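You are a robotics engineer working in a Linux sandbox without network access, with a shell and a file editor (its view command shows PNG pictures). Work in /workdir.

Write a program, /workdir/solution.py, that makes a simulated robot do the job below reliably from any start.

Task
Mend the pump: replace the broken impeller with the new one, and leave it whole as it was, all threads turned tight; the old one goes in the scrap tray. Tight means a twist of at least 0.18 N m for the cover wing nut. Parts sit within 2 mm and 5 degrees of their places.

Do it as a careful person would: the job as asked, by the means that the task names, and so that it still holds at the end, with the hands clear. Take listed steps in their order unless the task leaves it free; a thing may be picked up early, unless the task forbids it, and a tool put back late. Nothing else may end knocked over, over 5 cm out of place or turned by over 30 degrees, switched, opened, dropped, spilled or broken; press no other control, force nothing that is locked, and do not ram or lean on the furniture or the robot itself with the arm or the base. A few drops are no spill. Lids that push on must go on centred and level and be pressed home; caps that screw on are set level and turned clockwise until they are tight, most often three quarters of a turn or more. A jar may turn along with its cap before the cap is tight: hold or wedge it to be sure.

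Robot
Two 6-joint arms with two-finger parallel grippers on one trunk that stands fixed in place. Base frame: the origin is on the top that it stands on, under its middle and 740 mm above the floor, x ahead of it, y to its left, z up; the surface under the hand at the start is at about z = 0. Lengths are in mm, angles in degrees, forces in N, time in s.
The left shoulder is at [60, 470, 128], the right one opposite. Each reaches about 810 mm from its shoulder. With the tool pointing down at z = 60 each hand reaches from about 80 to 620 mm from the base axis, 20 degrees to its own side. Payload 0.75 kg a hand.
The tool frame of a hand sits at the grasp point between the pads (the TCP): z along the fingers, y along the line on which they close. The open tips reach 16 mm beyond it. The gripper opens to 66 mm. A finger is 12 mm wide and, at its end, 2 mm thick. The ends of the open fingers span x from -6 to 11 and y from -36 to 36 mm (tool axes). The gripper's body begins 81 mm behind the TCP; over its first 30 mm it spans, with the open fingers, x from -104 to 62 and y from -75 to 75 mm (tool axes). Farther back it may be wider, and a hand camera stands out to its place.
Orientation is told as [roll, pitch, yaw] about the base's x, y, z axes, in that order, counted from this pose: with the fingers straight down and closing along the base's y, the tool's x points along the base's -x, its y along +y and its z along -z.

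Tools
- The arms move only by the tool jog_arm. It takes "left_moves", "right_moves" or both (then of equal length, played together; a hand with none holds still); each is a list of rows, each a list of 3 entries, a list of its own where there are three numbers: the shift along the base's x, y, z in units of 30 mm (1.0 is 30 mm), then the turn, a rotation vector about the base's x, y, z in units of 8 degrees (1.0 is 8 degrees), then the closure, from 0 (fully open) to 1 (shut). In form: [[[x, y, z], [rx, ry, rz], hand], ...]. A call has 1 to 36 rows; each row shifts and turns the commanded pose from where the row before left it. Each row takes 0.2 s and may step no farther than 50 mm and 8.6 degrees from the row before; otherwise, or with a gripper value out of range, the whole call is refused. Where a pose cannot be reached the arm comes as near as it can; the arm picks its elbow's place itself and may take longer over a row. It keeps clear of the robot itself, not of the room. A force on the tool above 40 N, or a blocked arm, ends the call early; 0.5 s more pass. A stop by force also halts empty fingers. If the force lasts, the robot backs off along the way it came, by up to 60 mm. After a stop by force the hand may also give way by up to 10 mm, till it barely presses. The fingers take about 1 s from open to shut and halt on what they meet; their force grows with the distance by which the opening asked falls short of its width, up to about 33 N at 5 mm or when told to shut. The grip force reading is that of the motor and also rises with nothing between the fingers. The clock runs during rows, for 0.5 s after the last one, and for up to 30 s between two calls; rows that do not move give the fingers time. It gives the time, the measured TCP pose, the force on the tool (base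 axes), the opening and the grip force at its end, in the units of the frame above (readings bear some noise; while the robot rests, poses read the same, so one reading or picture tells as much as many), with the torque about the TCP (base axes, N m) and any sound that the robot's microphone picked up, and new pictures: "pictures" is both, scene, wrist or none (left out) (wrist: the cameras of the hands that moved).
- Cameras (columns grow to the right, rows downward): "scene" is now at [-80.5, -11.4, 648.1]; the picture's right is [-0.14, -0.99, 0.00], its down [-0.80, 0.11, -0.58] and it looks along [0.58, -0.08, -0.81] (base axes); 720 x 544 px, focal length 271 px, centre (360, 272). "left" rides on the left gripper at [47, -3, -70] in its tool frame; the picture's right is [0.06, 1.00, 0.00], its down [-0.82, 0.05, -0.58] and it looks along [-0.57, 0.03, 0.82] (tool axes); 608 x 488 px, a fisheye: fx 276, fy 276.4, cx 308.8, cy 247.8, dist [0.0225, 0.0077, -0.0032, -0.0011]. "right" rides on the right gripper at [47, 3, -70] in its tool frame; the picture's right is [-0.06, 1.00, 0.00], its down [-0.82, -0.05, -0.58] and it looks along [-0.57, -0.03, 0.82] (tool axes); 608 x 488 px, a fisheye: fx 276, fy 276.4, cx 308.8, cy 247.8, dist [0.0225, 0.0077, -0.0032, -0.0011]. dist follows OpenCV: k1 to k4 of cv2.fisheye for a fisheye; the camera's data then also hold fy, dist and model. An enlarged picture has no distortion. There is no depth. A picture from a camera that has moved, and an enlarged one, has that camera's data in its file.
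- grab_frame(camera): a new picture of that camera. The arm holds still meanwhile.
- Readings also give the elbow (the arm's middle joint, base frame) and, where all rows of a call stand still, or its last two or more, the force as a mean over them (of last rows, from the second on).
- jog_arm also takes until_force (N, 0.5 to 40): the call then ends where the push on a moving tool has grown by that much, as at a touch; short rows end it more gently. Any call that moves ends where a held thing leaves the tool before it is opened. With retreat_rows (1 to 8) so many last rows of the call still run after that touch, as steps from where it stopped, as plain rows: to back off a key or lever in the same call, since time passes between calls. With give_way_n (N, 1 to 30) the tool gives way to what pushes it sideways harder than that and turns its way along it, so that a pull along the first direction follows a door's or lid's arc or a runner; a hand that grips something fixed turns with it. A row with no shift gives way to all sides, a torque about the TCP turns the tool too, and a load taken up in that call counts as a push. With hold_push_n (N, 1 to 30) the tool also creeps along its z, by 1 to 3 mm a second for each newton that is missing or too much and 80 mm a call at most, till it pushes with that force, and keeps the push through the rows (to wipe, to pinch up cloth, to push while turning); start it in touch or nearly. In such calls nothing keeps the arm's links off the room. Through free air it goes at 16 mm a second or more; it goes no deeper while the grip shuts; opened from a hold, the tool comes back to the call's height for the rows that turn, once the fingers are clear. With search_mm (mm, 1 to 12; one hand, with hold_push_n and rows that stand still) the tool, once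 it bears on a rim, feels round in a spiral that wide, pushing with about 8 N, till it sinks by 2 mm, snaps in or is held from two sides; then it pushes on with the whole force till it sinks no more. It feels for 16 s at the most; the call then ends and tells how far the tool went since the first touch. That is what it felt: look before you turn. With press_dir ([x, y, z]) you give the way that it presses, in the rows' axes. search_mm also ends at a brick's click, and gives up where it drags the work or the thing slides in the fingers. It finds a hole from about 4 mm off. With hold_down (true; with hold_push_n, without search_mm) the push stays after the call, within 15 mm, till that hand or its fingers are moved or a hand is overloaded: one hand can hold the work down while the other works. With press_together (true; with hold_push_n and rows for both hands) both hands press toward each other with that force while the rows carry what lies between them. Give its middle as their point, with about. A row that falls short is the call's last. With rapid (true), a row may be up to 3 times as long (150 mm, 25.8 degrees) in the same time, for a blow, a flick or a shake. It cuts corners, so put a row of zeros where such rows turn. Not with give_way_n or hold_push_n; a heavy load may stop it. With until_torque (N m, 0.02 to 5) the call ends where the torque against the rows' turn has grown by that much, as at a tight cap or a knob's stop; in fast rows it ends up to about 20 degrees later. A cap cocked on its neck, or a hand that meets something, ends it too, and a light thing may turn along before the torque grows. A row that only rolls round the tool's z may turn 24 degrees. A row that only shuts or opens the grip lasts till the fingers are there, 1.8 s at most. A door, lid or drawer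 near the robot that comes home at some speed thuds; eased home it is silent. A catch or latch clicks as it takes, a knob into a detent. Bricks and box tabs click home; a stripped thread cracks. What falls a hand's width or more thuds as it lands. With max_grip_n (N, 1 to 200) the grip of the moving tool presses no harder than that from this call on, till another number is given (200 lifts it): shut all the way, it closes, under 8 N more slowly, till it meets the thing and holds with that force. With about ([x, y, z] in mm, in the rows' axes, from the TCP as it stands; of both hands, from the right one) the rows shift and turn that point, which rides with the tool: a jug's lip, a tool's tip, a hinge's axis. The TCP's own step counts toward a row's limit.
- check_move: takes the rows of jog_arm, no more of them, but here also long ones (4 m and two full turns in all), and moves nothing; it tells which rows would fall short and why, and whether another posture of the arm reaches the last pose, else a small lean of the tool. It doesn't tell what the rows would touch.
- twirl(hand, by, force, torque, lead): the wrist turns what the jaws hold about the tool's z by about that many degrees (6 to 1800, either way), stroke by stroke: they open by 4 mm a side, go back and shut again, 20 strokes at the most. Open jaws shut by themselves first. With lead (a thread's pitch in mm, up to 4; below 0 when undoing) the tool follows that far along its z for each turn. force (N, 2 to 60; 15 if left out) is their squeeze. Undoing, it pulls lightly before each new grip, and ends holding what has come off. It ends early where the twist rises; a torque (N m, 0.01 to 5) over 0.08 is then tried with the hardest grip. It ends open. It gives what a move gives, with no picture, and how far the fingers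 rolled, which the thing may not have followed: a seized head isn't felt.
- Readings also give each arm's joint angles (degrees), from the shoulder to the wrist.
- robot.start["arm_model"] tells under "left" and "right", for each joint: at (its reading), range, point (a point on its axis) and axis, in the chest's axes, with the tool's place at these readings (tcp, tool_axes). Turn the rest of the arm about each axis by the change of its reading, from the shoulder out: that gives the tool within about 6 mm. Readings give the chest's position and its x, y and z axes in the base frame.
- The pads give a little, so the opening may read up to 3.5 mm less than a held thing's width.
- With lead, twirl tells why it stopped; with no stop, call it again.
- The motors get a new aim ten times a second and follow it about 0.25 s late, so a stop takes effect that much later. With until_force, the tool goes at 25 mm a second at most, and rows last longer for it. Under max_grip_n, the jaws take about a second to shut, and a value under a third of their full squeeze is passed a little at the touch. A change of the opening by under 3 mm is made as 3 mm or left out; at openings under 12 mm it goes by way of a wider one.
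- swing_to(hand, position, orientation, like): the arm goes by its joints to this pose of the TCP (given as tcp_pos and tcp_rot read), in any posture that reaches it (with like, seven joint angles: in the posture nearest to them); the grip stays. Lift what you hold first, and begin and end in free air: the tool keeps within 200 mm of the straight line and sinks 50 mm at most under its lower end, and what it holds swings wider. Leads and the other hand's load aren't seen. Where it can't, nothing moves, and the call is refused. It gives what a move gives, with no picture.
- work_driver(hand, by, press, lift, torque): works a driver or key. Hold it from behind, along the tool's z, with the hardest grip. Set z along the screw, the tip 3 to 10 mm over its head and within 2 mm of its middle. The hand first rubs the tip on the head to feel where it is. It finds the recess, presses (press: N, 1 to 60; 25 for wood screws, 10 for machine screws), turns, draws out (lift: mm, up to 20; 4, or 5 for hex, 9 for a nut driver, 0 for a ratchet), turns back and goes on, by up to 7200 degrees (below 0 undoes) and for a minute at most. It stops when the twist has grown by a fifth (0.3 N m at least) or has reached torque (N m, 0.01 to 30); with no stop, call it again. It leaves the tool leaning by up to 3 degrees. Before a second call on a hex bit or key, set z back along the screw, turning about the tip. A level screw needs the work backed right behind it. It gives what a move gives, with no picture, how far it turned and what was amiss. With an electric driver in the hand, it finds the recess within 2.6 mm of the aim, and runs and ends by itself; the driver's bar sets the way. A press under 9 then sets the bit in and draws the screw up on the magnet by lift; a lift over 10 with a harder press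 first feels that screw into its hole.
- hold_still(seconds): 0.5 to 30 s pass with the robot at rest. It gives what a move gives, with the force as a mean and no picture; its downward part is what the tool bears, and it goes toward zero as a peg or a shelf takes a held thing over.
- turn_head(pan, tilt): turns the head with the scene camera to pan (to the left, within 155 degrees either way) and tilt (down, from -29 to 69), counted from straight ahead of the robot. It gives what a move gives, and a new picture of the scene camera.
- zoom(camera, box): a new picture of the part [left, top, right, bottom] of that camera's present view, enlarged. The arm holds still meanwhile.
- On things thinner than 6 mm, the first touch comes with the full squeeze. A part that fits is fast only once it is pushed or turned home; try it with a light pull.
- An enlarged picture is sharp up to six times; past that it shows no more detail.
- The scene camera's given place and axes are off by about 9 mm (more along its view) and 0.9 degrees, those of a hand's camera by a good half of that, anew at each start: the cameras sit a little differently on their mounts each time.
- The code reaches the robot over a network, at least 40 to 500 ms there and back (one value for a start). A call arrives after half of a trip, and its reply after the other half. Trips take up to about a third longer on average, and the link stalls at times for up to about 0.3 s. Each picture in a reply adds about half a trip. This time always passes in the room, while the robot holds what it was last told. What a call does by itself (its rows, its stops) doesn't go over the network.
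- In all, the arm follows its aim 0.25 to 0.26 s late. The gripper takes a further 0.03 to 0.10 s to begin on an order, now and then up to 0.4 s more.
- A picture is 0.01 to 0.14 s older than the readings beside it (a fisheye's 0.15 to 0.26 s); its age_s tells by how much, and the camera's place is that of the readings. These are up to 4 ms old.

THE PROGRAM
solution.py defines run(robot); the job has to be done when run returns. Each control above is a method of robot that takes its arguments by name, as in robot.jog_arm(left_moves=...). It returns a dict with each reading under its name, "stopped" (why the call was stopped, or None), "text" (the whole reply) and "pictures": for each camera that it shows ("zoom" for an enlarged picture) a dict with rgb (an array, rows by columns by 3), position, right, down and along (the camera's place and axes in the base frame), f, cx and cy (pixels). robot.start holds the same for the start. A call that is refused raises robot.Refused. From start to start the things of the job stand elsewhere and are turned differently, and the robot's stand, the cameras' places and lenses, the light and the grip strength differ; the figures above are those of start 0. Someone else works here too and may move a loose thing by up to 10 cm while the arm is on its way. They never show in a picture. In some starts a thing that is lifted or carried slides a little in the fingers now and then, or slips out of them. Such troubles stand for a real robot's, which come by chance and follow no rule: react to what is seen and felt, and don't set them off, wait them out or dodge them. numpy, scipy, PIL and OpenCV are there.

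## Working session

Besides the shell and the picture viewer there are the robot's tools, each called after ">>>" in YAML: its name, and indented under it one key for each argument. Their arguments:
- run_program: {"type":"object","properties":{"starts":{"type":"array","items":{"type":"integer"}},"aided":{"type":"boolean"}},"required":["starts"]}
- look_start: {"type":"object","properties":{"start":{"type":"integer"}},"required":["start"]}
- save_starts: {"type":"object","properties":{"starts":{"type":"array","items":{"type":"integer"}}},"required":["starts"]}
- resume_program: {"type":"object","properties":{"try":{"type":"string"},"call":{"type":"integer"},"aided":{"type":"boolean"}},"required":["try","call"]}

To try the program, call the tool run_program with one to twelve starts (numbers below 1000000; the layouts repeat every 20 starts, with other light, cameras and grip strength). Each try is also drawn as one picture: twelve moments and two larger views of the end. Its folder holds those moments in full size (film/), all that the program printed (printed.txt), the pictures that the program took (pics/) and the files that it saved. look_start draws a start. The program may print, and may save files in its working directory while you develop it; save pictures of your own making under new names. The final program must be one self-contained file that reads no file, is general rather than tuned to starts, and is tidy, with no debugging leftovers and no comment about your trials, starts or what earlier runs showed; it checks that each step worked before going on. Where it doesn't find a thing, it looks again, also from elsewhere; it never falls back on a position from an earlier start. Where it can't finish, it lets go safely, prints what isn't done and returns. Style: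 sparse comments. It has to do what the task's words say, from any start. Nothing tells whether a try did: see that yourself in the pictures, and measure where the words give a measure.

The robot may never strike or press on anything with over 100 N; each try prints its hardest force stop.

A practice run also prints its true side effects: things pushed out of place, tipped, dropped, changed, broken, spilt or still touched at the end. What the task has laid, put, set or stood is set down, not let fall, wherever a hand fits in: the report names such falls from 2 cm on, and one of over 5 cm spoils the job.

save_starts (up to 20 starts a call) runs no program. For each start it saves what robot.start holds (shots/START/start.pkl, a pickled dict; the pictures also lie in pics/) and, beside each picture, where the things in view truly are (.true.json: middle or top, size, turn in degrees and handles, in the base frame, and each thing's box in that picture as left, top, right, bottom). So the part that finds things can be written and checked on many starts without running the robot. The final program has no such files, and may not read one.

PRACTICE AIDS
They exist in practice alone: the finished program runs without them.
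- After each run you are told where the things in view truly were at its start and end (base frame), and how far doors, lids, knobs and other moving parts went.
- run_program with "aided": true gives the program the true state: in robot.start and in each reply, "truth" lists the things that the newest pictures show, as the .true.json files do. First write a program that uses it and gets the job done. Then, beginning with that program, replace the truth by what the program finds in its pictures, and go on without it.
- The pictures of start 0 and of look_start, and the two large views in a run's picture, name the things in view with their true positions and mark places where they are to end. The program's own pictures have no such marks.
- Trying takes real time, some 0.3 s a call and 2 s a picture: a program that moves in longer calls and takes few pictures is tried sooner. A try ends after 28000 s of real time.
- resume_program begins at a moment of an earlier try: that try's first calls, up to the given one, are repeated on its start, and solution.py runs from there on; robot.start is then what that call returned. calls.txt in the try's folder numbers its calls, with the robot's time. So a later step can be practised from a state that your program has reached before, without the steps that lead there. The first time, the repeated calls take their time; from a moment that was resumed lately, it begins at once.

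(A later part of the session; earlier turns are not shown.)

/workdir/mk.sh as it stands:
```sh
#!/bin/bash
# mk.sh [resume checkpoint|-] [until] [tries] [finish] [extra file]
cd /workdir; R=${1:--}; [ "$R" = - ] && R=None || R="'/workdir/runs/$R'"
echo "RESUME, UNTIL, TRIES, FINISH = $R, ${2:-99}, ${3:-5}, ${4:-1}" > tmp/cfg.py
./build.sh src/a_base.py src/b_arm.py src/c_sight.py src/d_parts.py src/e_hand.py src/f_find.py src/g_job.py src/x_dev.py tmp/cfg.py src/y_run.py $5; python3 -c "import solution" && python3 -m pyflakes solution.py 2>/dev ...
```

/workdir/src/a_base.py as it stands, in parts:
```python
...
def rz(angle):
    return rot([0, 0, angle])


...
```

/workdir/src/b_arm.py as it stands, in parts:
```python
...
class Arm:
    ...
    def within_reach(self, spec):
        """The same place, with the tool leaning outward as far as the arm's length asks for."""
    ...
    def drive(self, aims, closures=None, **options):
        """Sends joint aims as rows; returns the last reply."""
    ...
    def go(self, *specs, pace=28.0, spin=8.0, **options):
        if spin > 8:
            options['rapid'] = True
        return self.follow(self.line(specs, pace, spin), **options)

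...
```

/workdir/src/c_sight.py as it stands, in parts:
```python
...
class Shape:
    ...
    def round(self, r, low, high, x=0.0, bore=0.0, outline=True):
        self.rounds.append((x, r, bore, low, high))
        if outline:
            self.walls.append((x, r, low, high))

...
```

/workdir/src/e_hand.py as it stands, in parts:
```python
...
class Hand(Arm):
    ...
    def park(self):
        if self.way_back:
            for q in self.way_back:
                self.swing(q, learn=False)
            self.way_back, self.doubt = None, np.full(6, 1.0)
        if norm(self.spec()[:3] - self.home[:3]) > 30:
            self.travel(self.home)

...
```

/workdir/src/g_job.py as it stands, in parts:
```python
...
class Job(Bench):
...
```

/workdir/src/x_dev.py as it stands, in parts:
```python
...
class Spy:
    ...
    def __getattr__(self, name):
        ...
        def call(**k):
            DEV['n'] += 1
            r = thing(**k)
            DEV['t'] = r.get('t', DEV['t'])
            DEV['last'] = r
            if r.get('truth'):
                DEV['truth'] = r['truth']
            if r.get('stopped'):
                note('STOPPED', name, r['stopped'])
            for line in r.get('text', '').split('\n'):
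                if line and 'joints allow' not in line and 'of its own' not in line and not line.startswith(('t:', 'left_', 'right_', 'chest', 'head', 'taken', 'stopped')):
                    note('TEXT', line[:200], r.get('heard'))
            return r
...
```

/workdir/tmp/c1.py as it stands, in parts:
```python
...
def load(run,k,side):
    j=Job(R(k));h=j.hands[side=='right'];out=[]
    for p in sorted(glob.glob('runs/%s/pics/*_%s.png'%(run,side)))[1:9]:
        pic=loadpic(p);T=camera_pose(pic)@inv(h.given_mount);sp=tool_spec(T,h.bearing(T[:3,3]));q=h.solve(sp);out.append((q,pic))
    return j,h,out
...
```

```bash
cd /workdir; ./lg 023_start5 0 9 " cal " | head -190
```

```text
[0 0] STEP 0 find the pump, the new impeller and the scrap tray wall 0
[4 7] examine pump [352.75 61.78 2.] 0.89 [345.58 60.9 14.6] -97 True
[6 7] examine scrap tray [355.69 264.34 2.] 0.6 [356.32 262.16 3.95] 76 True
[8 7] examine new impeller [414.53 -155.06 2.] 0.84 [400.55 -150.15 17.17] 27 True
[24 34] right fingers 0.86
[24 34] right misfit 0.73 [-1.32 -0.21 0.3 3.44 -2.05 2.47] [9.36 16.28 1.13] [-4.41 -0.06 0.53 0.52 -0.07 0.16]
[41 63] left fingers 0.91
[41 63] left misfit 0.65 [0.6 -0.19 0.24 -0.22 1.46 1.43] [28.46 20.5 0.12] [1.94 2.68 9.25 -0.02 -0.48 -0.04]
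[41 63] STEP 1 take off the wing nut wall 84
[44 74] pump 0.89 [0.2 -0.19 0.11 -0.1 -0.05 0.05]
[45 74] part wing nut 0.94 [-0.04 0.11 0.67 -0.09 0.02 0.02]
[51 81] grip wing nut 14.4 [-0.19 -0.85 -0.83 -0.54 -0.4 -0.11] 3
[52 84] stroke 128 14.4 [1.91 2.94 0.21 0.49 -0.76] -0.07 3 z 0.77
[54 87] part wing nut 0.96 [0.12 0.35 -0.4 -0.15 0.13 -0.38]
[58 94] stroke 180 14.4 [1.22 0.59 -2.66 -0.16 -0.93] -0.04 3 z 0.73
[60 97] part wing nut 0.98 [-0.08 -0.22 -0.03 -0.06 0.12 -0.53]
[65 104] stroke 181 14.4 [1.41 0.33 -0.78 -0.21 -0.92] -0.02 4 z 1.20
[67 107] part wing nut 0.97 [-0.02 -0.11 0.65 -0.08 0.06 -0.74]
[69 112] stroke 180 14.4 [0.14 0.86 0.56 0.03 -0.82] -0.07 1 z 2.35
[71 115] part wing nut 0.97 [0.28 -0.05 -0.44 -0.13 0.11 -0.56]
[74 120] stroke 181 14.4 [0.12 1.54 2.39 -0.07 -0.62] -0.06 2 z 2.41
[76 124] part wing nut 0.98 [-0.09 -0.23 -0.37 -0.13 0.15 -0.51]
[81 131] stroke 180 14.4 [-2.04 -0.13 0.25 -0.23 -0.36] -0.04 4 z 2.54
[83 134] part wing nut 0.96 [-4.02 1.4 0.18 -0.16 0.07 -1.99]
[88 142] stroke 181 14.4 [2.34 0.92 0.11 -0.19 -0.84] -0.08 4 z 3.23
[90 145] part wing nut 0.98 [0.43 -0.01 0.11 -0.19 0.12 -0.51]
[93 151] stroke 181 14.4 [0.75 0.46 -0.17 -0.11 -0.69] -0.08 2 z 3.85
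[95 154] part wing nut 0.99 [0.19 -1.11 0.1 -0.06 0.13 0.37]
[97 158] stroke 180 14.4 [0.48 0.61 1.52 -0.11 -0.8] -0.08 1 z 4.45
[99 161] part wing nut 0.97 [-0.01 -0.37 -0.22 -0.16 0.08 -0.8]
[102 167] stroke 180 14.4 [-0.18 0.93 0.57 -0.06 -0.7] -0.04 2 z 4.73
[103 168] tug 5 -0.00 [1.4 -3.5 3.7]
[106 172] part wing nut 0.97 [0.09 0.04 -0.08 -0.16 0.1 -0.16]
[111 180] stroke 181 14.5 [-0.66 0.87 1.61 0.19 -0.81] -0.08 4 z 5.15
[112 181] tug 5 -0.07 [-8.1 14.2 -1.4]
[115 185] part wing nut 0.94 [-2.46 0.78 0.48 -0.15 -0.03 -2.14]
[120 192] stroke 181 14.5 [0. -0.3 -1.18 -0.03 -1.] -0.07 4 z 6.14
[121 193] tug 5 -0.04 [-7.2 11.7 -1.3]
[124 197] part wing nut 0.97 [-1.44 0.13 -0.52 -0.11 0.01 -1.7]
[129 205] stroke 182 14.4 [0.07 -0.55 0.61 -0.05 -0.44] -0.03 4 z 6.12
[130 206] tug 5 -0.11 [-5.8 9.9 0.]
[133 210] part wing nut 0.96 [-1.61 1.41 -0.27 -0.07 -0. -1.23]
[135 214] stroke 181 14.4 [-1. -0.57 1.61 -0.41 -0.73] -0.03 1 z 6.36
[136 215] tug 5 -0.22 [-4.4 9.4 -4.1]
[139 219] part wing nut 0.96 [-1.49 0.2 -0.51 -0.05 -0.23 -24.47]
[144 228] stroke 194 15.0 [-3.67 -0.21 0.18 0.07 -0.67] -0.57 4 z 6.35
[145 230] tug 5 0.00 [3.1 -7.2 3.7]
[148 234] part wing nut 0.98 [-6.53 -0.38 -0.49 -0.14 -0.13 -27.12]
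[153 243] stroke 207 14.3 [5.01 2.6 1.92 -0.06 -1.12] -0.03 4 z 6.40
[154 244] tug 5 -0.12 [0. 1. -0.6]
[157 249] part wing nut 0.96 [3.52 2.69 -0.6 -0.16 -0.08 -14.33]
[161 256] stroke 199 14.2 [0.79 0.2 0.08 -0.3 -0.8] -0.02 3 z 6.37
[162 257] tug 5 -0.11 [-2.5 1.8 0.8]
[165 261] part wing nut 0.98 [0.25 -0.05 -0.59 -0.18 -0.05 -3.81]
[169 268] stroke 188 14.4 [-0.62 1.1 0.82 -0.22 -0.77] -0.01 3 z 6.33
[170 269] tug 5 -0.09 [-1.1 0.2 0.8]
[173 273] part wing nut 0.97 [-0.18 0.09 -0.57 -0.17 0.05 -1.08]
[178 281] stroke 183 14.4 [0.05 0.01 -1.73 -0.05 -0.97] -0.04 4 z 6.29
[179 282] tug 5 0.40 [-7.7 13.2 -0.1]
[182 286] part wing nut 0.15 [-1.9 -1.58 0.33 0.01 0.05 -66.23]
[182 286] TROUBLE the wing nut is not to be seen on its stud
[187 290] pump 0.15 [-11.89 13.01 0.04 0.51 -0.51 9.1]
[187 290] TROUBLE the pump is not where it was
[192 298] examine pump [391. 35.3 2.] 0.39 [385.49 36.31 6.47] -116 True
[193 298] examine pump [326.28 408.07 2.] 0.25 [332.97 402.17 0.01] 89 True
[194 298] examine pump [335.1 440.43 2.] 0.2 [332.14 448.59 2.43] 89 True
[195 298] examine pump [470.43 -37.81 2.] 0.24 [461.02 -31.57 9.58] 156 True
[196 298] examine pump [393.94 422.78 2.] 0.22 [387.63 422.75 2.93] -91 True
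[197 298] examine pump [452.78 52.96 2.] 0.21 [450.75 56.45 10.06] 145 True
[198 298] examine pump [370.4 419.84 2.] 0.23 [389.45 414.68 0.3] -91 True
[199 298] examine pump [391. 35.3 2.] 0.39 [385.75 36.37 6.09] -116 True
[200 298] examine pump [385.11 413.95 2.] 0.23 [390.16 415.5 -0.63] -91 True
[201 298] examine pump [355.69 29.42 2.] 0.24 [336.22 37.13 7.16] -69 True
[202 298] examine pump [470.43 -120.19 2.] 0.21 [468.95 -121.81 6.4] 48 True
[203 298] examine pump [361.58 411.01 2.] 0.17 [376.11 412.25 -3.19] -12 True
[204 298] examine pump [360. 100. 2.] 0.26 [381.95 44.74 1.35] -130 True
[205 298] examine pump [360. 0. 2.] 0.79 [380.27 36.89 14.43] -117 True
[208 335] pump 0.7 [-0.75 0.1 0.56 0.01 -0.15 -0.02]
[209 335] part wing nut 0.97 [0.33 0.14 -0.75 -0.29 -0.07 46.86]
[217 345] grip wing nut 14.4 [0.53 0.65 0.01 0.01 0.03 0.1] 4
[218 347] stroke 89 14.4 [-0.46 0.33 9.45 0.07 0.08] 0.0 4 z 6.61
[219 348] tug 5 8.47 [-10.1 -13.9 -5.1]
[220 349] tug 12 17.88 [1.1 1.6 -1.8]
[223 354] held wing nut 0.99 [0.71 0.02 0.41 -0.05 -0.63 -0.04] width 14.4
[225 357] lay wing nut [-1.19 -0.09 0.52 0.3 -0.04 -0.04]
[229 361] part wing nut 0.91 [0.11 0.26 0.35 0.32 -0.09 -0.]
[229 361] STEP 2 take off the wing nut wall 498
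[233 369] pump 0.87 [0.01 0.51 0.2 0. -0. 0.13]
[234 369] part wing nut 0.94 [0.12 0.1 0.57 -0.08 0.01 -0.04]
[237 373] TROUBLE the left arm is held back
[242 376] pump 0.86 [-0.16 -0.06 0.6 -0.13 0.01 0.]
[243 376] part wing nut 0.99 [-0.01 0. -0.51 -0.08 0.01 -0.19]
[246 381] grip wing nut 14.4 [-0.14 -0.57 0.01 -0.23 -0.08 0.06] 0
[247 383] stroke 160 14.4 [1.44 2.07 0.4 0.41 -0.7] -0.08 0 z 0.87
[249 386] part wing nut 0.95 [0.21 0. 0.15 -0.22 0.02 -0.31]
[251 391] stroke 180 14.4 [2.39 2.12 0.87 0.42 -0.86] -0.05 1 z 1.46
[253 394] part wing nut 0.96 [0.89 -0.29 -0.41 -0.19 -0. -0.67]
[258 401] stroke 181 14.4 [0.54 0.48 0.46 0.26 -0.77] -0.07 4 z 1.55
[260 404] part wing nut 0.95 [-0.09 0.36 -0.1 -0.2 0. -0.41]
[265 412] stroke 181 14.4 [1.85 1.31 -0.25 0.05 -0.94] -0.02 4 z 1.95
[267 415] part wing nut 0.98 [1.15 -0.38 0.29 -0.24 0.02 -1.65]
[269 419] stroke 180 14.4 [2.06 1.26 1.57 0.16 -0.92] -0.09 1 z 2.74
[271 423] part wing nut 0.92 [1.42 -0.27 -0.01 -0.24 -0.05 -3.82]
[274 428] stroke 182 14.4 [1.03 1.94 0.3 0.52 -0.46] -0.09 2 z 3.23
[276 431] part wing nut 0.96 [0.25 -0.3 -0.02 -0.26 -0.07 -2.22]
[279 436] stroke 183 14.4 [1.07 0.81 0.08 0.3 -0.73] -0.08 2 z 3.72
[281 440] part wing nut 0.93 [0.17 0.05 -0.11 -0.35 -0. -1.52]
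[283 444] stroke 182 14.4 [0.98 1.56 2.11 0.1 -0.97] -0.02 1 z 4.12
[285 447] part wing nut 0.93 [0.15 -0.01 0.24 -0.21 -0.06 -2.16]
[289 453] stroke 183 14.4 [-0.05 0.33 0.07 0.19 -0.69] -0.05 3 z 4.86
[290 454] tug 5 0.53 [-0.7 -0.6 -9.6]
[293 458] part wing nut 0.95 [-0.14 0.93 -0.28 -0.24 0. -1.24]
[297 465] stroke 181 14.4 [-0.46 0.1 3.19 0.43 -0.77] -0.1 3 z 5.09
[298 466] tug 5 0.25 [-2.8 3.2 -10.6]
[301 470] part wing nut 0.95 [-1. 1.08 0.47 -0.26 -0.07 -1.2]
[304 476] stroke 182 14.4 [0.87 1.01 0.99 0.37 -0.74] -0.08 2 z 6.06
[305 477] tug 5 0.58 [-5.9 5.9 -14.7]
[308 481] part wing nut 0.96 [-0.45 0.78 -0.47 -0.22 0.02 -0.61]
[311 486] stroke 182 14.4 [0.93 0.29 0.72 0. -0.67] -0.02 2 z 6.09
[312 487] tug 5 0.32 [0.2 -0.1 -11.3]
[315 491] part wing nut 0.98 [-0.77 0.69 0.19 -0.23 0.01 -1.24]
[316 495] stroke 180 14.4 [0.71 0.25 0.52 0.27 -0.99] -0.02 0 z 6.79
[317 496] tug 5 2.57 [2.3 -0.8 -4.6]
[318 497] tug 12 9.07 [-7.1 7.6 -3.2]
[321 503] held wing nut 0.93 [-0.94 0.09 -0.7 0. 1.56 1.27] width 14.4
[323 506] lay wing nut [-0.31 0.06 -0.1 0.21 -0.15 -0.09]
[327 510] part wing nut 0.9 [0.07 -0.02 0.2 -0.16 -0.01 -0.64]
[327 510] STEP 3 take off the cover wall 721
[330 515] pump 0.65 [-0.51 0.56 0.08 -0.37 -0.21 0.01]
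[333 519] TROUBLE the left arm is held back
[338 522] pump 0.67 [0.1 0.1 -0.15 -0.35 -0.21 0.06]
[344 530] grip cover 30.9 [-0.25 -0.07 -0.43 0.04 -0.14 -0.17] 0
[348 536] held cover 0.91 [0.47 -0.01 -0.38 -0.01 0.04 0.22] width 30.9
[350 539] lay cover [-0.06 0.01 -0.06 0.06 0.02 0.02]
[354 542] part cover 0.89 [-0.11 -0.1 0.49 0. 0.01 0.45]
[354 542] STEP 4 take off the lint screen wall 759
[357 547] pump 0.7 [-0.57 -1.8 1.17 0.58 -0.33 -0.54]
[363 554] grip lint screen 12.5 [-0.53 0.47 -1.25 0.03 0.27 -0.17] 3
[367 560] held lint screen 0.49 [0.55 -0.83 -0.58 1.25 0.18 6.41] width 12.7
[369 563] lay lint screen [0.56 -1.85 0.3 0.01 -0.43 -0.11]
[373 567] part lint screen 0.44 [-0.92 0.15 1.42 0.49 0.53 -73.38]
[376 572] examine lint screen [470.43 55.9 2.] 0.0 [0. 0. 0.] 0 True
[377 572] examine lint screen [141.79 52.96 2.] 0.86 [139.12 50.02 6.57] 94 True
[377 572] STEP 5 take off the red cap wall 801
[380 580] pump 0.76 [0.62 0.87 0.31 -0.19 -0.13 0.4]
[381 585] TEXT right hand out of reach, approached as far as the arm can: row 19 (row 19: the arm can't take that pose from this posture; short by 5.0 mm and 1.0 degrees)
[382 589] TEXT right hand out of reach, approached as far as the arm can: row 15 (row 15: the arm can't take that pose from this posture; short by 3.0 mm and 1.0 degrees)
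[383 590] TEXT right hand out of reach, approached as far as the arm can: row 1 (row 1: the arm can't take that pose from this posture; short by 19.0 mm and 7.0 degrees) 
[385 592] TEXT right hand out of reach, approached as far as the arm can: row 1 (row 1: the arm can't take that pose from this posture; short by 19.0 mm and 6.0 degrees) 
[385 592] brace 4 [23.68 -82.7 13.16] [-1.8 -2.4 1.5]
[386 594] brace 7 [20.85 -86.08 3.09] [0.21 -0.64 0.82]
[387 595] brace 10 [17.03 -85.99 -2.95] [-0.13 -0.11 0.82]
[388 596] brace 13 [14.1 -87.32 -10.43] [-0.73 0.3 0.45]
[389 597] brace 16 [13.47 -88.49 -19.71] [-0.69 0.06 0.54]
[390 598] brace 19 [11.53 -92.73 -27.66] [-0.48 0.11 0.83]
[390 598] TROUBLE the holding hand is not on the rim
[393 601] TEXT right hand out of reach, approached as far as the arm can: row 1 (row 1: the arm can't take that pose from this posture; short by 14.0 mm and 3.0 degrees) 
[394 602] TEXT right hand out of reach, approached as far as the arm can: row 1 (row 1: the arm can't take that pose from this posture; short by 22.0 mm and 7.0 degrees) 
[395 603] TEXT right hand out of reach, approached as far as the arm can: row 1 (row 1: the arm can't take that pose from this posture; short by 28.0 mm and 7.0 degrees) 
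[396 604] TEXT right hand out of reach, approached as far as the arm can: row 1 (row 1: the arm can't take that pose from this posture; short by 42.0 mm and 6.0 degrees) 
[398 604] TEXT right hand out of reach, approached as far as the arm can: row 1 (row 1: the arm can't take that pose from this posture; short by 42.0 mm and 7.0 degrees) 
[400 606] pump 0.8 [0.07 0.04 0.59 -0.23 -0.14 -0.06]
[401 607] TEXT right hand out of reach, approached as far as the arm can: row 1 (row 1: the arm can't take that pose from this posture; short by 40.0 mm and 7.0 degrees) 
[402 608] TEXT right hand out of reach, approached as far as the arm can: row 1 (row 1: the arm can't take that pose from this posture; short by 29.0 mm and 8.0 degrees) 
[404 620] STOPPED jog_arm stopped in row 36 (right hand): the force on the tool passed its limit at 44 N (the readings are from after the stop); the commanded pose is now
[404 620] TEXT stops so far: 1, the hardest at 44 N None
[404 620] TROUBLE stopped in row 36 (right hand): the force on the tool passed its limit at 44 N (the readings are from after the stop); the commanded pose is now the mea
[405 621] TEXT stops so far: 1, the hardest at 44 N None
[406 622] TEXT stops so far: 1, the hardest at 44 N None
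[407 624] TEXT right hand out of reach, approached as far as the arm can: row 7 (row 7: the arm can't take that pose from this posture; short by 13.0 mm and 4.0 degrees) 
[407 624] TEXT stops so far: 1, the hardest at 44 N None
[408 625] TEXT right hand out of reach, approached as far as the arm can: row 1 (row 1: the arm can't take that pose from this posture; short by 18.0 mm and 7.0 degrees) 
[408 625] TEXT stops so far: 1, the hardest at 44 N None
[409 626] TEXT right hand out of reach, approached as far as the arm can: row 1 (row 1: the arm can't take that pose from this posture; short by 26.0 mm and 7.0 degrees) 
[409 626] TEXT stops so far: 1, the hardest at 44 N None
[410 631] TEXT stops so far: 1, the hardest at 44 N None
[412 634] TEXT stops so far: 1, the hardest at 44 N None
[413 635] TEXT stops so far: 1, the hardest at 44 N None
[414 635] pump 0.79 [-0.19 -0. 0.63 -0.22 -0.09 0.04]
[415 641] TEXT stops so far: 1, the hardest at 44 N None
[416 649] TEXT stops so far: 1, the hardest at 44 N None
[417 657] TEXT stops so far: 1, the hardest at 44 N None
[418 658] TEXT stops so far: 1, the hardest at 44 N None
[419 666] TEXT stops so far: 1, the hardest at 44 N None
[420 674] TEXT stops so far: 1, the hardest at 44 N None
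[421 682] TEXT stops so far: 1, the hardest at 44 N None
[422 690] TEXT stops so far: 1, the hardest at 44 N None
[423 693] TEXT stops so far: 1, the hardest at 44 N None
[424 694] TEXT stops so far: 1, the hardest at 44 N None
[424 694] brace 4 [84.23 -88.71 -43.31] [-4.98 -7.36 2.45]
```

```bash
cd /workdir; ./lg 023_start6 0 9 " cal " | head -150
```

```text
[0 0] STEP 0 find the pump, the new impeller and the scrap tray wall 0
[4 7] examine pump [332.05 -44.92 2.] 0.92 [337.48 -44.62 -2.5] 70 True
[6 7] examine scrap tray [319.12 190.27 2.] 0.9 [322.84 191.08 0.56] 60 True
[8 7] examine new impeller [329.15 -241. 2.] 0.87 [334.21 -242.08 -1.97] 29 True
[24 39] left fingers 0.90
[24 39] left misfit 0.65 [1.14 0.01 -0.62 1.14 -0.03 0.9] [20.27 14.04 -0.53] [-2.91 -0.14 -4.22 0.2 0.05 -0.01]
[41 72] right fingers 0.88
[41 72] right misfit 0.92 [-0.78 -0.36 -0.04 1.69 1.67 1.47] [13.56 5.78 -0.58] [-0.67 2.66 -8.29 -0.24 -0.4 -0.06]
[41 72] STEP 1 take off the wing nut wall 89
[45 90] pump 0.9 [1.01 -0.21 0.46 0.11 -0.27 0.1]
[46 90] part wing nut 0.97 [0.07 0.08 0.54 -0.06 -0.14 0.01]
[51 97] grip wing nut 14.5 [-0.43 -0.92 0.92 -0.91 0.06 -0.09] 1
[52 100] stroke 143 14.5 [1.95 2.63 0.19 0.38 -1.15] -0.06 1 z 0.99
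[54 103] part wing nut 0.98 [0.24 0.03 0.16 -0.19 -0.02 -0.69]
[58 111] stroke 180 14.5 [-0.58 2.38 -0.45 0.19 -0.66] -0.09 3 z 1.54
[60 114] part wing nut 0.98 [-1.16 0.98 -0.2 -0.29 0. -0.77]
[62 117] TROUBLE the left arm is held back
[67 122] pump 0.84 [0.63 -0.09 0.79 0. -0.1 0.44]
[68 122] part wing nut 0.94 [-0.34 -0.21 -1.06 -0.17 -0.06 -0.59]
[74 131] grip wing nut 14.5 [0.47 0.24 -0. -0.48 -0.2 0.07] 3
[75 134] stroke 181 14.5 [-0.15 0.9 0.33 -0.1 -1.] -0.08 3 z 1.58
[77 138] part wing nut 0.97 [-0.31 0.77 0.44 -0.3 0. -0.47]
[82 146] stroke 180 14.5 [0.44 1.23 -1.07 -0.04 -0.93] -0.05 4 z 2.52
[84 150] part wing nut 0.98 [0.71 -0.13 -0.15 -0.16 -0.08 -0.88]
[86 155] stroke 180 14.5 [0.29 0.81 -0.13 -0.13 -0.82] -0.05 1 z 2.87
[88 158] part wing nut 0.96 [0.2 -0.29 -0.13 -0.23 -0.05 -1.18]
[92 166] stroke 182 14.5 [0.84 1.42 1.48 0.19 -0.88] -0.05 3 z 3.24
[94 169] part wing nut 0.99 [0.42 -0.15 0.13 -0.15 -0.06 -1.65]
[99 178] stroke 181 14.5 [1.39 -0.68 0.47 -0.5 -1.22] -0.04 4 z 3.87
[101 181] part wing nut 0.96 [-0.17 0.84 -0.12 -0.34 0.03 -0.07]
[104 188] stroke 181 14.5 [0.48 1.09 0.85 0.12 -1.2] -0.1 2 z 4.26
[106 191] part wing nut 0.97 [-0.02 -0.1 0.19 -0.28 -0.02 -1.08]
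[109 197] stroke 181 14.5 [1.54 0.55 0.09 -0.05 -1.03] -0.06 2 z 4.95
[110 199] tug 5 -0.03 [-6.5 10.7 -0.7]
[113 203] part wing nut 0.95 [0.04 0.04 -0.58 -0.26 -0.03 -1.18]
[118 212] stroke 181 14.6 [1.23 1.22 -0.14 0.17 -0.96] -0.07 4 z 4.87
[119 213] tug 5 -0.00 [-1.5 1.8 -0.6]
[122 218] part wing nut 0.93 [0.3 -0.28 0.31 -0.31 0.01 -0.7]
[127 227] stroke 181 14.5 [0.91 0.81 0.05 -0.1 -1.13] -0.06 4 z 5.69
[128 228] tug 5 0.06 [-8.1 13.5 -1.7]
[131 232] part wing nut 0.95 [-0.89 1.82 0.09 -0.37 0. -0.36]
[134 239] stroke 180 14.5 [0.5 0.64 -0.36 0.09 -1.1] -0.06 2 z 6.28
[135 240] tug 5 -0.03 [0.7 -2.3 2.4]
[138 244] part wing nut 0.97 [-0.27 -0.02 -0.11 -0.26 -0.01 -0.63]
[142 252] stroke 180 14.5 [1.92 0.74 0.04 0.07 -1.24] -0.04 3 z 6.67
[143 253] tug 5 0.18 [-6. 8.9 -0.1]
[146 258] part wing nut 0.96 [0.28 -0.12 -0.28 -0.3 -0.01 -0.72]
[151 266] stroke 181 14.5 [0.44 0.76 0.37 -0.14 -0.92] -0.04 4 z 6.89
[152 268] tug 5 0.04 [-3.6 5.5 -0.4]
[155 272] part wing nut 0.95 [-0.14 0.06 -0.5 -0.34 0.06 -1.01]
[159 280] stroke 181 14.5 [1.25 0.61 -0.95 -0.08 -1.21] -0.06 3 z 6.90
[160 281] tug 5 0.08 [-1.9 4. -0.5]
[163 286] part wing nut 0.94 [0.07 0.13 -0.43 -0.2 -0.06 -1.7]
[168 294] stroke 182 14.5 [1.52 1.03 0.3 -0.26 -1.04] -0.07 4 z 6.97
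[169 296] tug 5 -0.15 [-1.5 2.3 -0.6]
[172 300] part wing nut 0.97 [0.03 -0.07 -0.76 -0.3 0.03 -1.13]
[177 309] stroke 182 14.5 [1.52 0.72 4.57 -0.36 -0.99] 0.01 4 z 6.72
[178 310] tug 5 1.92 [-7.3 12.4 -4.5]
[180 315] TEXT heard: thud thud
[181 315] part wing nut 0.29 [5.8 -1.99 -0.85 0. 0.12 -19.02]
[181 315] TROUBLE the wing nut is not to be seen on its stud
[186 320] pump 0.64 [1.31 -0.78 0.75 0.12 -0.14 0.93]
[187 320] part wing nut 0.33 [5.57 -3.29 1.35 -0.23 -0.14 -39.84]
[187 320] TROUBLE the wing nut is not to be seen on its stud
[190 329] END wall 402
```

```bash
cd /workdir; cat > tmp/e_fr.py <<'E'


def run(robot):
    job = Job(Spy(robot)); rows = []
    for h in job.hands: h.park()
    for h in job.hands:
        s = np.sign(h.shoulder[1])
        for reach in (260, 380, 470, 530, 575):
            b = -s * 50
            spec = np.r_[h.shoulder[:2] + reach * rz(b)[:2, 0], 190 if reach < 570 else 170, 0, 0, b]
            h.go(h.within_reach(spec)); q0 = h.q.copy(); keepb = h.bias; h.bias = np.zeros(6)
            for sg, n in ((1, 2), (-1, 2), (1, 8), (-1, 8)):
                d = sg * np.array([2, -3, 3, 2, 2, 2.0])
                h.drive([q0 - d * 0.5, q0 - d])
                qa = h.q.copy()
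                h.drive([q0 - d + d * (k + 1) / n for k in range(n)])
                q1 = h.q.copy()
                h.drive([q0 + 0.1 * d]); q2 = h.q.copy()
                rows.append((h.side, reach, sg, n, q0, d, qa, q1, q2, h.force))
            h.bias = keepb; h.held = h.q.copy()
        h.park()
    pickle.dump(rows, open('fr.pkl', 'wb'))
E
./mk.sh - 99 3 1 tmp/e_fr.py; sed -i "s/if line and 'joints allow' not in line/if line and 'stops so far' not in line and 'joints allow' not in line/" src/x_dev.py
```

```text
(no output)
```

>>> run_program:
  starts: [3,5,6,1]

```text
start 3: the program ran to its end; ended at 176 s after 134 calls; force stops 0; side effects: none; picture: runs/024_start3/film.png
truly, at the start (base frame, mm): drain pump middle [276.0, -11.0, 59.0], turned -95.0 degrees; new impeller middle [369.0, -256.0, 16.0], turned -89.0 degrees; lint screen middle [267.0, -10.0, 112.0], turned -95.0 degrees; pump cover middle [267.0, -10.0, 125.0], turned -95.0 degrees; cover wing nut middle [272.0, 49.0, 120.0], turned -95.0 degrees; cover wing nut middle [262.0, -70.0, 120.0], turned -95.0 degrees; scrap tray top [324.0, 196.0, 4.0], turned -95.0 degrees; scrap tray middle [324.0, 196.0, 18.0], turned -95.0 degrees; drain pump leaflet middle [576.0, -41.0, 133.0], turned -94.0 degrees; blue parts tray middle [325.0, -307.0, 8.0], turned -89.0 degrees; yellow t-shirt middle [436.0, 437.0, 34.0], its own corners (two of the hem, then the upper outer ends) [[437.0, 368.0, 2.0], [437.0, 424.0, 1.0], [530.0, 465.0, 1.0], [355.0, 378.0, 5.0]], the middle of its top edge [442.0, 528.0, 2.0], 21% lying open
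truly, at the end (base frame, mm): drain pump middle [276.0, -11.0, 59.0], turned -95.0 degrees; new impeller middle [369.0, -256.0, 16.0], turned -89.0 degrees; pump cover middle [267.0, -10.0, 125.0], turned -95.0 degrees; cover wing nut middle [272.0, 49.0, 120.0], turned -95.0 degrees; cover wing nut middle [262.0, -70.0, 120.0], turned -95.0 degrees; scrap tray top [324.0, 196.0, 4.0], turned -95.0 degrees; blue parts tray middle [325.0, -307.0, 8.0], turned -89.0 degrees; yellow t-shirt middle [436.0, 437.0, 34.0], its own corners (two of the hem, then the upper outer ends) [[437.0, 368.0, 2.0], [437.0, 424.0, 1.0], [530.0, 465.0, 1.0], [355.0, 378.0, 5.0]], the middle of its top edge [442.0, 528.0, 2.0], 21% lying open; scrap tray middle [324.0, 196.0, 18.0], turned -95.0 degrees

start 5: the program ran to its end; ended at 168 s after 134 calls; force stops 0; side effects: none; picture: runs/024_start5/film.png
truly, at the start (base frame, mm): drain pump middle [347.0, 42.0, 59.0], turned -97.0 degrees; new impeller middle [395.0, -167.0, 16.0], turned -93.0 degrees; pump cover middle [338.0, 43.0, 125.0], turned -97.0 degrees; cover wing nut middle [345.0, 103.0, 120.0], turned -97.0 degrees; cover wing nut middle [331.0, -16.0, 120.0], turned -97.0 degrees; scrap tray top [340.0, 240.0, 4.0], turned -104.0 degrees; scrap tray middle [340.0, 240.0, 18.0], turned -104.0 degrees; blue parts tray middle [348.0, -215.0, 8.0], turned -93.0 degrees; drain pump leaflet middle [591.0, 1.0, 133.0], turned -90.0 degrees; yellow t-shirt middle [436.0, 487.0, 34.0], its own corners (two of the hem, then the upper outer ends) [[437.0, 418.0, 2.0], [437.0, 474.0, 1.0], [530.0, 515.0, 1.0], [355.0, 428.0, 5.0]], the middle of its top edge [442.0, 578.0, 2.0], 21% lying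 open
truly, at the end (base frame, mm): drain pump middle [347.0, 42.0, 59.0], turned -97.0 degrees; new impeller middle [395.0, -167.0, 16.0], turned -93.0 degrees; pump cover middle [338.0, 43.0, 125.0], turned -97.0 degrees; cover wing nut middle [345.0, 103.0, 120.0], turned -97.0 degrees; cover wing nut middle [331.0, -16.0, 120.0], turned -97.0 degrees; scrap tray top [340.0, 240.0, 4.0], turned -104.0 degrees; scrap tray middle [340.0, 240.0, 18.0], turned -104.0 degrees; blue parts tray middle [348.0, -215.0, 8.0], turned -93.0 degrees; yellow t-shirt middle [436.0, 487.0, 34.0], its own corners (two of the hem, then the upper outer ends) [[437.0, 418.0, 2.0], [437.0, 474.0, 1.0], [530.0, 515.0, 1.0], [355.0, 428.0, 5.0]], the middle of its top edge [442.0, 578.0, 2.0], 21% lying open

start 6: the program ran to its end; ended at 195 s after 134 calls; force stops 0; side effects: none; picture: runs/024_start6/film.png
truly, at the start (base frame, mm): drain pump middle [334.0, -55.0, 59.0], turned -109.0 degrees; new impeller middle [325.0, -250.0, 16.0], turned -90.0 degrees; pump cover middle [325.0, -52.0, 125.0], turned -109.0 degrees; cover wing nut middle [345.0, 4.0, 120.0], turned -109.0 degrees; cover wing nut middle [306.0, -109.0, 120.0], turned -109.0 degrees; scrap tray top [308.0, 183.0, 4.0], turned -119.0 degrees; scrap tray middle [308.0, 183.0, 18.0], turned -119.0 degrees; blue parts tray middle [280.0, -300.0, 8.0], turned -90.0 degrees; drain pump leaflet middle [545.0, -89.0, 133.0], turned -88.0 degrees; yellow t-shirt middle [387.0, 436.0, 34.0], its own corners (two of the hem, then the upper outer ends) [[387.0, 367.0, 2.0], [387.0, 424.0, 1.0], [480.0, 465.0, 1.0], [305.0, 377.0, 5.0]], the middle of its top edge [392.0, 527.0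, 2.0], 21% lying open
truly, at the end (base frame, mm): drain pump middle [334.0, -55.0, 59.0], turned -109.0 degrees; new impeller middle [325.0, -250.0, 16.0], turned -90.0 degrees; pump cover middle [325.0, -52.0, 125.0], turned -109.0 degrees; cover wing nut middle [345.0, 4.0, 120.0], turned -109.0 degrees; cover wing nut middle [306.0, -109.0, 120.0], turned -109.0 degrees; scrap tray top [308.0, 183.0, 4.0], turned -119.0 degrees; blue parts tray middle [280.0, -300.0, 8.0], turned -90.0 degrees; yellow t-shirt middle [387.0, 436.0, 34.0], its own corners (two of the hem, then the upper outer ends) [[387.0, 367.0, 2.0], [387.0, 424.0, 1.0], [480.0, 465.0, 1.0], [305.0, 377.0, 5.0]], the middle of its top edge [392.0, 527.0, 2.0], 21% lying open; scrap tray middle [308.0, 183.0, 18.0], turned -119.0 degrees; drain pump leaflet middle [545.0, -89.0, 133.0], turned -88.0 degrees

start 1: the program ran to its end; ended at 190 s after 134 calls; force stops 0; side effects: none; picture: runs/024_start1/film.png
truly, at the start (base frame, mm): drain pump middle [392.0, -23.0, 59.0], turned -71.0 degrees; new impeller middle [379.0, -243.0, 16.0], turned -81.0 degrees; pump cover middle [383.0, -26.0, 125.0], turned -71.0 degrees; cover wing nut middle [364.0, 30.0, 120.0], turned -71.0 degrees; cover wing nut middle [403.0, -83.0, 120.0], turned -71.0 degrees; scrap tray top [316.0, 185.0, 4.0], turned -89.0 degrees; scrap tray middle [316.0, 185.0, 18.0], turned -89.0 degrees; blue parts tray middle [342.0, -299.0, 8.0], turned -81.0 degrees; drain pump leaflet middle [600.0, -52.0, 133.0], turned -91.0 degrees; yellow t-shirt middle [436.0, 437.0, 34.0], its own corners (two of the hem, then the upper outer ends) [[437.0, 368.0, 2.0], [437.0, 424.0, 1.0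], [530.0, 465.0, 1.0], [355.0, 378.0, 5.0]], the middle of its top edge [442.0, 528.0, 2.0], 21% lying open
truly, at the end (base frame, mm): drain pump middle [392.0, -23.0, 59.0], turned -71.0 degrees; new impeller middle [379.0, -243.0, 16.0], turned -81.0 degrees; pump cover middle [383.0, -26.0, 125.0], turned -71.0 degrees; cover wing nut middle [364.0, 30.0, 120.0], turned -71.0 degrees; cover wing nut middle [403.0, -83.0, 120.0], turned -71.0 degrees; scrap tray top [316.0, 185.0, 4.0], turned -89.0 degrees; blue parts tray middle [342.0, -299.0, 8.0], turned -81.0 degrees; yellow t-shirt middle [436.0, 437.0, 34.0], its own corners (two of the hem, then the upper outer ends) [[437.0, 368.0, 2.0], [437.0, 424.0, 1.0], [530.0, 465.0, 1.0], [355.0, 378.0, 5.0]], the middle of its top edge [442.0, 528.0, 2.0], 21% lying open; scrap tray middle [316.0, 185.0, 18.0], turned -89.0 degrees
```

```bash
cd /workdir; cat > tmp/fr.py <<'E'
import pickle,numpy as np
np.set_printoptions(suppress=True,precision=2,linewidth=200)
for k in (3,5,6,1):
    R=pickle.load(open('runs/024_start%d/fr.pkl'%k,'rb'))
    for i in range(0,len(R),4):
        r=R[i:i+4];side,reach=r[0][:2];q0=r[0][4];d=r[0][5]
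        F=[];Sg=[]
        for a,b in ((r[0],r[1]),(r[2],r[3])):
            ea,eb=q0-a[7],q0-b[7];F.append((ea-eb)/2*np.sign(d));Sg.append((ea+eb)/2)
        creep=np.mean([(x[8]-x[7])/x[5]*np.abs(x[5]) for x in r],0)
        print(k,side[0],reach,'q',q0[[1,2,4]].round(),'Ffast',F[0],'Fslow',F[1],'sag',np.mean(Sg,0),'step',creep[[1,2]])
E
python3 tmp/fr.py | sed 's/  */ /g'
```

```text
3 l 260 q [-17. 116. 82.] Ffast [0.3 0.56 0.39 0.07 0.17 0.39] Fslow [-0.03 0.74 0.49 0.26 0.28 0.05] sag [ 0.28 -0.01 0.4 -0.33 -1.07 0.32] step [0.36 0.35]
3 l 380 q [ 5. 92. 84.] Ffast [0.2 0.88 0.44 0.25 0.29 0.14] Fslow [0.26 0.77 0.16 0.06 0.45 0.4 ] sag [ 0.21 -0.44 0.16 -0.34 -0.8 0.26] step [0.36 0.4 ]
3 l 470 q [23. 66. 91.] Ffast [ 0.19 0.81 -0.09 0.25 0.58 0.25] Fslow [0.18 0.91 0.16 0.18 0.41 0.08] sag [ 0.15 -0.95 0.3 -0.31 -0.73 0.11] step [0.26 0.24]
3 l 530 q [ 40. 37. 103.] Ffast [ 0.17 0.78 -0.56 0.26 0.88 0.24] Fslow [ 0.19 1.05 0.15 0.02 0.37 -0.02] sag [ 0.13 -1.32 0.62 -0.35 -0.91 -0.01] step [0.43 0.48]
3 l 575 q [46. 30. 96.] Ffast [0.2 1.31 0.23 0.15 0.09 0.23] Fslow [ 0.14 0.81 -0.47 0.24 0.55 0.18] sag [ 0.19 -1.29 0.31 -0.34 -0.56 0.14] step [ 0.29 -0.05]
3 r 260 q [-17. 116. 82.] Ffast [ 0.06 0.89 0.61 0.15 0.35 -0. ] Fslow [0.02 0.55 0.34 0.24 0.34 0.2 ] sag [ 0.26 0.09 0.7 -0.44 -1.47 0.49] step [0.32 0.32]
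3 r 380 q [ 5. 92. 83.] Ffast [0.21 1.15 0.69 0.09 0.07 0.17] Fslow [ 0.17 0.92 0.38 -0.05 0.35 0.19] sag [ 0.21 -0.45 0.56 -0.42 -1.26 0.52] step [0.52 0.59]
3 r 470 q [23. 66. 91.] Ffast [0.14 0.94 0.21 0.15 0.44 0.05] Fslow [0.19 0.98 0.23 0.11 0.46 0.38] sag [ 0.05 -0.77 0.48 -0.22 -1.16 0.31] step [0.19 0.22]
3 r 530 q [ 40. 37. 103.] Ffast [0.18 1.12 0.16 0.11 0.37 0.23] Fslow [ 0.21 1.09 -0.06 0.13 0.29 0.15] sag [ 0.15 -1.12 0.62 -0.37 -1.28 0.22] step [0.28 0.27]
3 r 575 q [46. 30. 97.] Ffast [ 0.14 0.71 -0.06 0.32 0.54 0.29] Fslow [0.11 1.17 0.14 0.2 0.25 0.17] sag [ 0.15 -0.96 0.63 -0.44 -1.26 0.37] step [0.22 0.11]
5 l 260 q [-18. 116. 82.] Ffast [-0.04 0.74 0.26 0.2 0.43 -0.01] Fslow [0.18 0.72 0.35 0.15 0.31 0.26] sag [ 0.13 -0.09 0.38 -0.23 -1.11 0.35] step [0.21 0.19]
5 l 380 q [ 5. 92. 83.] Ffast [0.16 1.04 0.44 0.15 0.21 0.22] Fslow [0.01 0.84 0.17 0.09 0.37 0. ] sag [ 0.13 -0.64 0.26 -0.28 -0.71 0.18] step [0.28 0.36]
5 l 470 q [23. 66. 91.] Ffast [ 0.11 0.97 -0.01 0.22 0.59 0.16] Fslow [0.01 1.2 0.3 0.2 0.28 0.06] sag [ 0.05 -1.14 0.42 -0.34 -0.69 0.09] step [0.36 0.45]
5 l 530 q [ 41. 35. 104.] Ffast [ 0.01 0.91 -0.36 0.29 0.5 0.19] Fslow [ 0.19 1.4 0.46 0.21 -0.08 0.24] sag [ 0.12 -1.27 0.22 -0.34 -0.51 0.01] step [0.38 0.46]
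5 l 575 q [46. 30. 96.] Ffast [ 0.15 1.53 0.61 0.14 -0.02 0.16] Fslow [ 0.16 0.88 -0.54 0.05 0.61 0.01] sag [ 0.1 -1.52 0.31 -0.3 -0.57 0.05] step [0.64 0.98]
5 r 260 q [-18. 116. 82.] Ffast [ 0.29 0.81 0.64 0.2 -0. 0.33] Fslow [0.23 0.7 0.19 0.26 0.36 0.42] sag [ 0.45 0.35 0.57 -0.5 -1.48 0.69] step [0.37 0.34]
5 r 380 q [ 4. 93. 83.] Ffast [0.23 0.85 0.07 0.31 0.54 0.25] Fslow [0.15 1.09 0.57 0.27 0.25 0.16] sag [ 0.33 -0.16 0.44 -0.57 -1.27 0.54] step [0.29 0.33]
5 r 470 q [23. 66. 91.] Ffast [0.25 1.07 0.08 0.31 0.36 0.26] Fslow [0.2 1.36 0.62 0.3 0.11 0.17] sag [ 0.25 -0.65 0.47 -0.5 -0.94 0.29] step [0.39 0.44]
5 r 530 q [ 41. 35. 104.] Ffast [ 0.23 1.36 0.89 0.18 -0.09 0.19] Fslow [0.21 1.4 0.53 0.11 0.06 0.2 ] sag [ 0.2 -1.29 1.14 -0.57 -1.35 0.2 ] step [0.42 0.71]
5 r 575 q [45. 31. 95.] Ffast [ 0.08 1.5 1.29 0.28 -0.14 0.02] Fslow [0.16 1.14 0.21 0.25 0.19 0.09] sag [ 0.17 -0.86 -0.37 -0.56 -0.44 0.28] step [0.26 0.7 ]
6 l 260 q [-18. 117. 82.] Ffast [0.15 0.72 0.5 0.05 0.37 0.2 ] Fslow [0.24 0.65 0.42 0.01 0.18 0.47] sag [ 0.27 0.06 0.68 -0.38 -1.39 0.42] step [0.33 0.33]
6 l 380 q [ 5. 92. 84.] Ffast [ 0.13 0.89 0.32 0.22 0.43 -0.01] Fslow [0.17 0.91 0.36 0.11 0.38 0.41] sag [ 0.13 -0.39 0.32 -0.31 -1.07 0.23] step [0.35 0.37]
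6 l 470 q [23. 66. 92.] Ffast [0.23 1.27 0.65 0.05 0.19 0.27] Fslow [0.12 1.12 0.51 0.21 0.22 0.2 ] sag [ 0.1 -1.03 0.63 -0.24 -1.17 0.05] step [0.54 0.7 ]
6 l 530 q [ 41. 34. 105.] Ffast [ 0.15 1.07 -0.01 0.21 0.61 0.28] Fslow [ 0.12 1.14 0.26 0.2 0.35 -0.09] sag [ 0.14 -1.66 1.44 -0.35 -1.46 0.09] step [0.41 0.5 ]
6 l 575 q [44. 33. 94.] Ffast [0.12 1.27 0.44 0.09 0.29 0.17] Fslow [0.1 1.25 0.24 0.17 0.2 0.01] sag [ 0.14 -1.37 0.6 -0.47 -1.07 0. ] step [0.58 0.81]
6 r 260 q [-18. 117. 82.] Ffast [0.23 0.75 0.38 0.17 0.3 0.21] Fslow [-0. 0.66 0.33 0.23 0.27 -0.02] sag [ 0.4 -0.12 0.35 -0.4 -0.93 0.53] step [0.31 0.36]
6 r 380 q [ 5. 92. 83.] Ffast [0.25 1.26 0.66 0.25 0.11 0.13] Fslow [0.15 1.09 0.43 0.16 0.22 0.34] sag [ 0.19 -0.7 0.23 -0.46 -0.63 0.36] step [0.47 0.48]
6 r 470 q [23. 66. 92.] Ffast [0.17 1.23 0.37 0.07 0.19 0.32] Fslow [0.17 1.32 0.49 0.11 0.14 0.23] sag [ 0.17 -0.89 -0.03 -0.42 -0.45 0.24] step [0.54 0.63]
6 r 530 q [ 41. 35. 104.] Ffast [0.05 1.23 0.25 0.36 0.23 0.15] Fslow [ 0.16 1.04 -0.07 0.11 0.45 0.12] sag [ 0.24 -1.17 0.08 -0.58 -0.5 0.2 ] step [0.46 0.62]
6 r 575 q [45. 32. 95.] Ffast [ 0.14 1.57 0.95 0.21 -0.02 0.17] Fslow [ 0.12 0.74 -0.61 0.24 0.49 -0. ] sag [ 0.21 -0.89 -0.77 -0.59 -0.04 0.3 ] step [0.31 0.48]
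1 l 260 q [-18. 117. 81.] Ffast [0.25 1.01 0.55 0.22 0.26 0.43] Fslow [0.21 0.66 0.34 0.14 0.13 0.25] sag [ 0.36 0.04 0.63 -0.5 -1.32 0.57] step [0.22 0.31]
1 l 380 q [ 5. 92. 84.] Ffast [ 0.05 1.22 0.57 0.21 0.2 -0.03] Fslow [0.21 0.91 0.2 0.11 0.42 0.45] sag [ 0.23 -0.45 0.52 -0.45 -1.27 0.36] step [0.37 0.32]
1 l 470 q [22. 67. 91.] Ffast [0.16 1.19 0.5 0.26 0.29 0.22] Fslow [0.12 1.25 0.34 0.09 0.2 0.18] sag [ 0.19 -0.77 0.32 -0.42 -1.06 0.19] step [0.38 0.45]
1 l 530 q [ 41. 35. 104.] Ffast [ 0.23 1.4 1.19 -0.02 -0.25 0.16] Fslow [ 0.14 0.68 -0.86 0.11 0.88 0.04] sag [ 0.25 -1.68 1.93 -0.46 -1.67 0.21] step [0.16 0.3 ]
1 l 575 q [45. 32. 95.] Ffast [0.08 1.15 0.05 0.09 0.3 0.1 ] Fslow [ 0.11 0.85 -0.75 0.21 0.73 -0.06] sag [ 0.13 -1.61 1.19 -0.52 -1.19 0.15] step [0.44 0.7 ]
1 r 260 q [-17. 117. 82.] Ffast [0.39 0.66 0.3 0.1 0.51 0.34] Fslow [0.12 0.62 0.37 0.24 0.35 0.1 ] sag [ 0.34 0.25 0.54 -0.39 -1.46 0.44] step [0.22 0.28]
1 r 380 q [ 4. 94. 84.] Ffast [0.28 0.82 0.2 0.13 0.52 0.31] Fslow [0.16 0.99 0.57 0.1 0.36 0.17] sag [ 0.29 -0.15 -0.08 -0.31 -0.92 0.33] step [0.35 0.43]
1 r 470 q [23. 66. 91.] Ffast [0.29 1.27 0.7 0.23 0.19 0.3 ] Fslow [0.04 0.99 0.24 0.21 0.44 0.03] sag [ 0.21 -0.62 -0.05 -0.37 -0.85 0.45] step [0.43 0.5 ]
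1 r 530 q [ 40. 38. 103.] Ffast [ 0.02 0.95 -0.24 0.12 0.66 0.1 ] Fslow [0.13 1.04 0.36 0.07 0.09 0. ] sag [ 0.16 -0.94 0.04 -0.36 -0.71 0.07] step [0.28 0.37]
1 r 575 q [46. 30. 96.] Ffast [ 0.16 0.96 -0.25 0.33 0.39 0.2 ] Fslow [ 0.09 0.96 -0.04 0.18 0.16 0.14] sag [ 0.14 -1.02 0.2 -0.36 -0.88 0.16] step [0.16 0.24]
```

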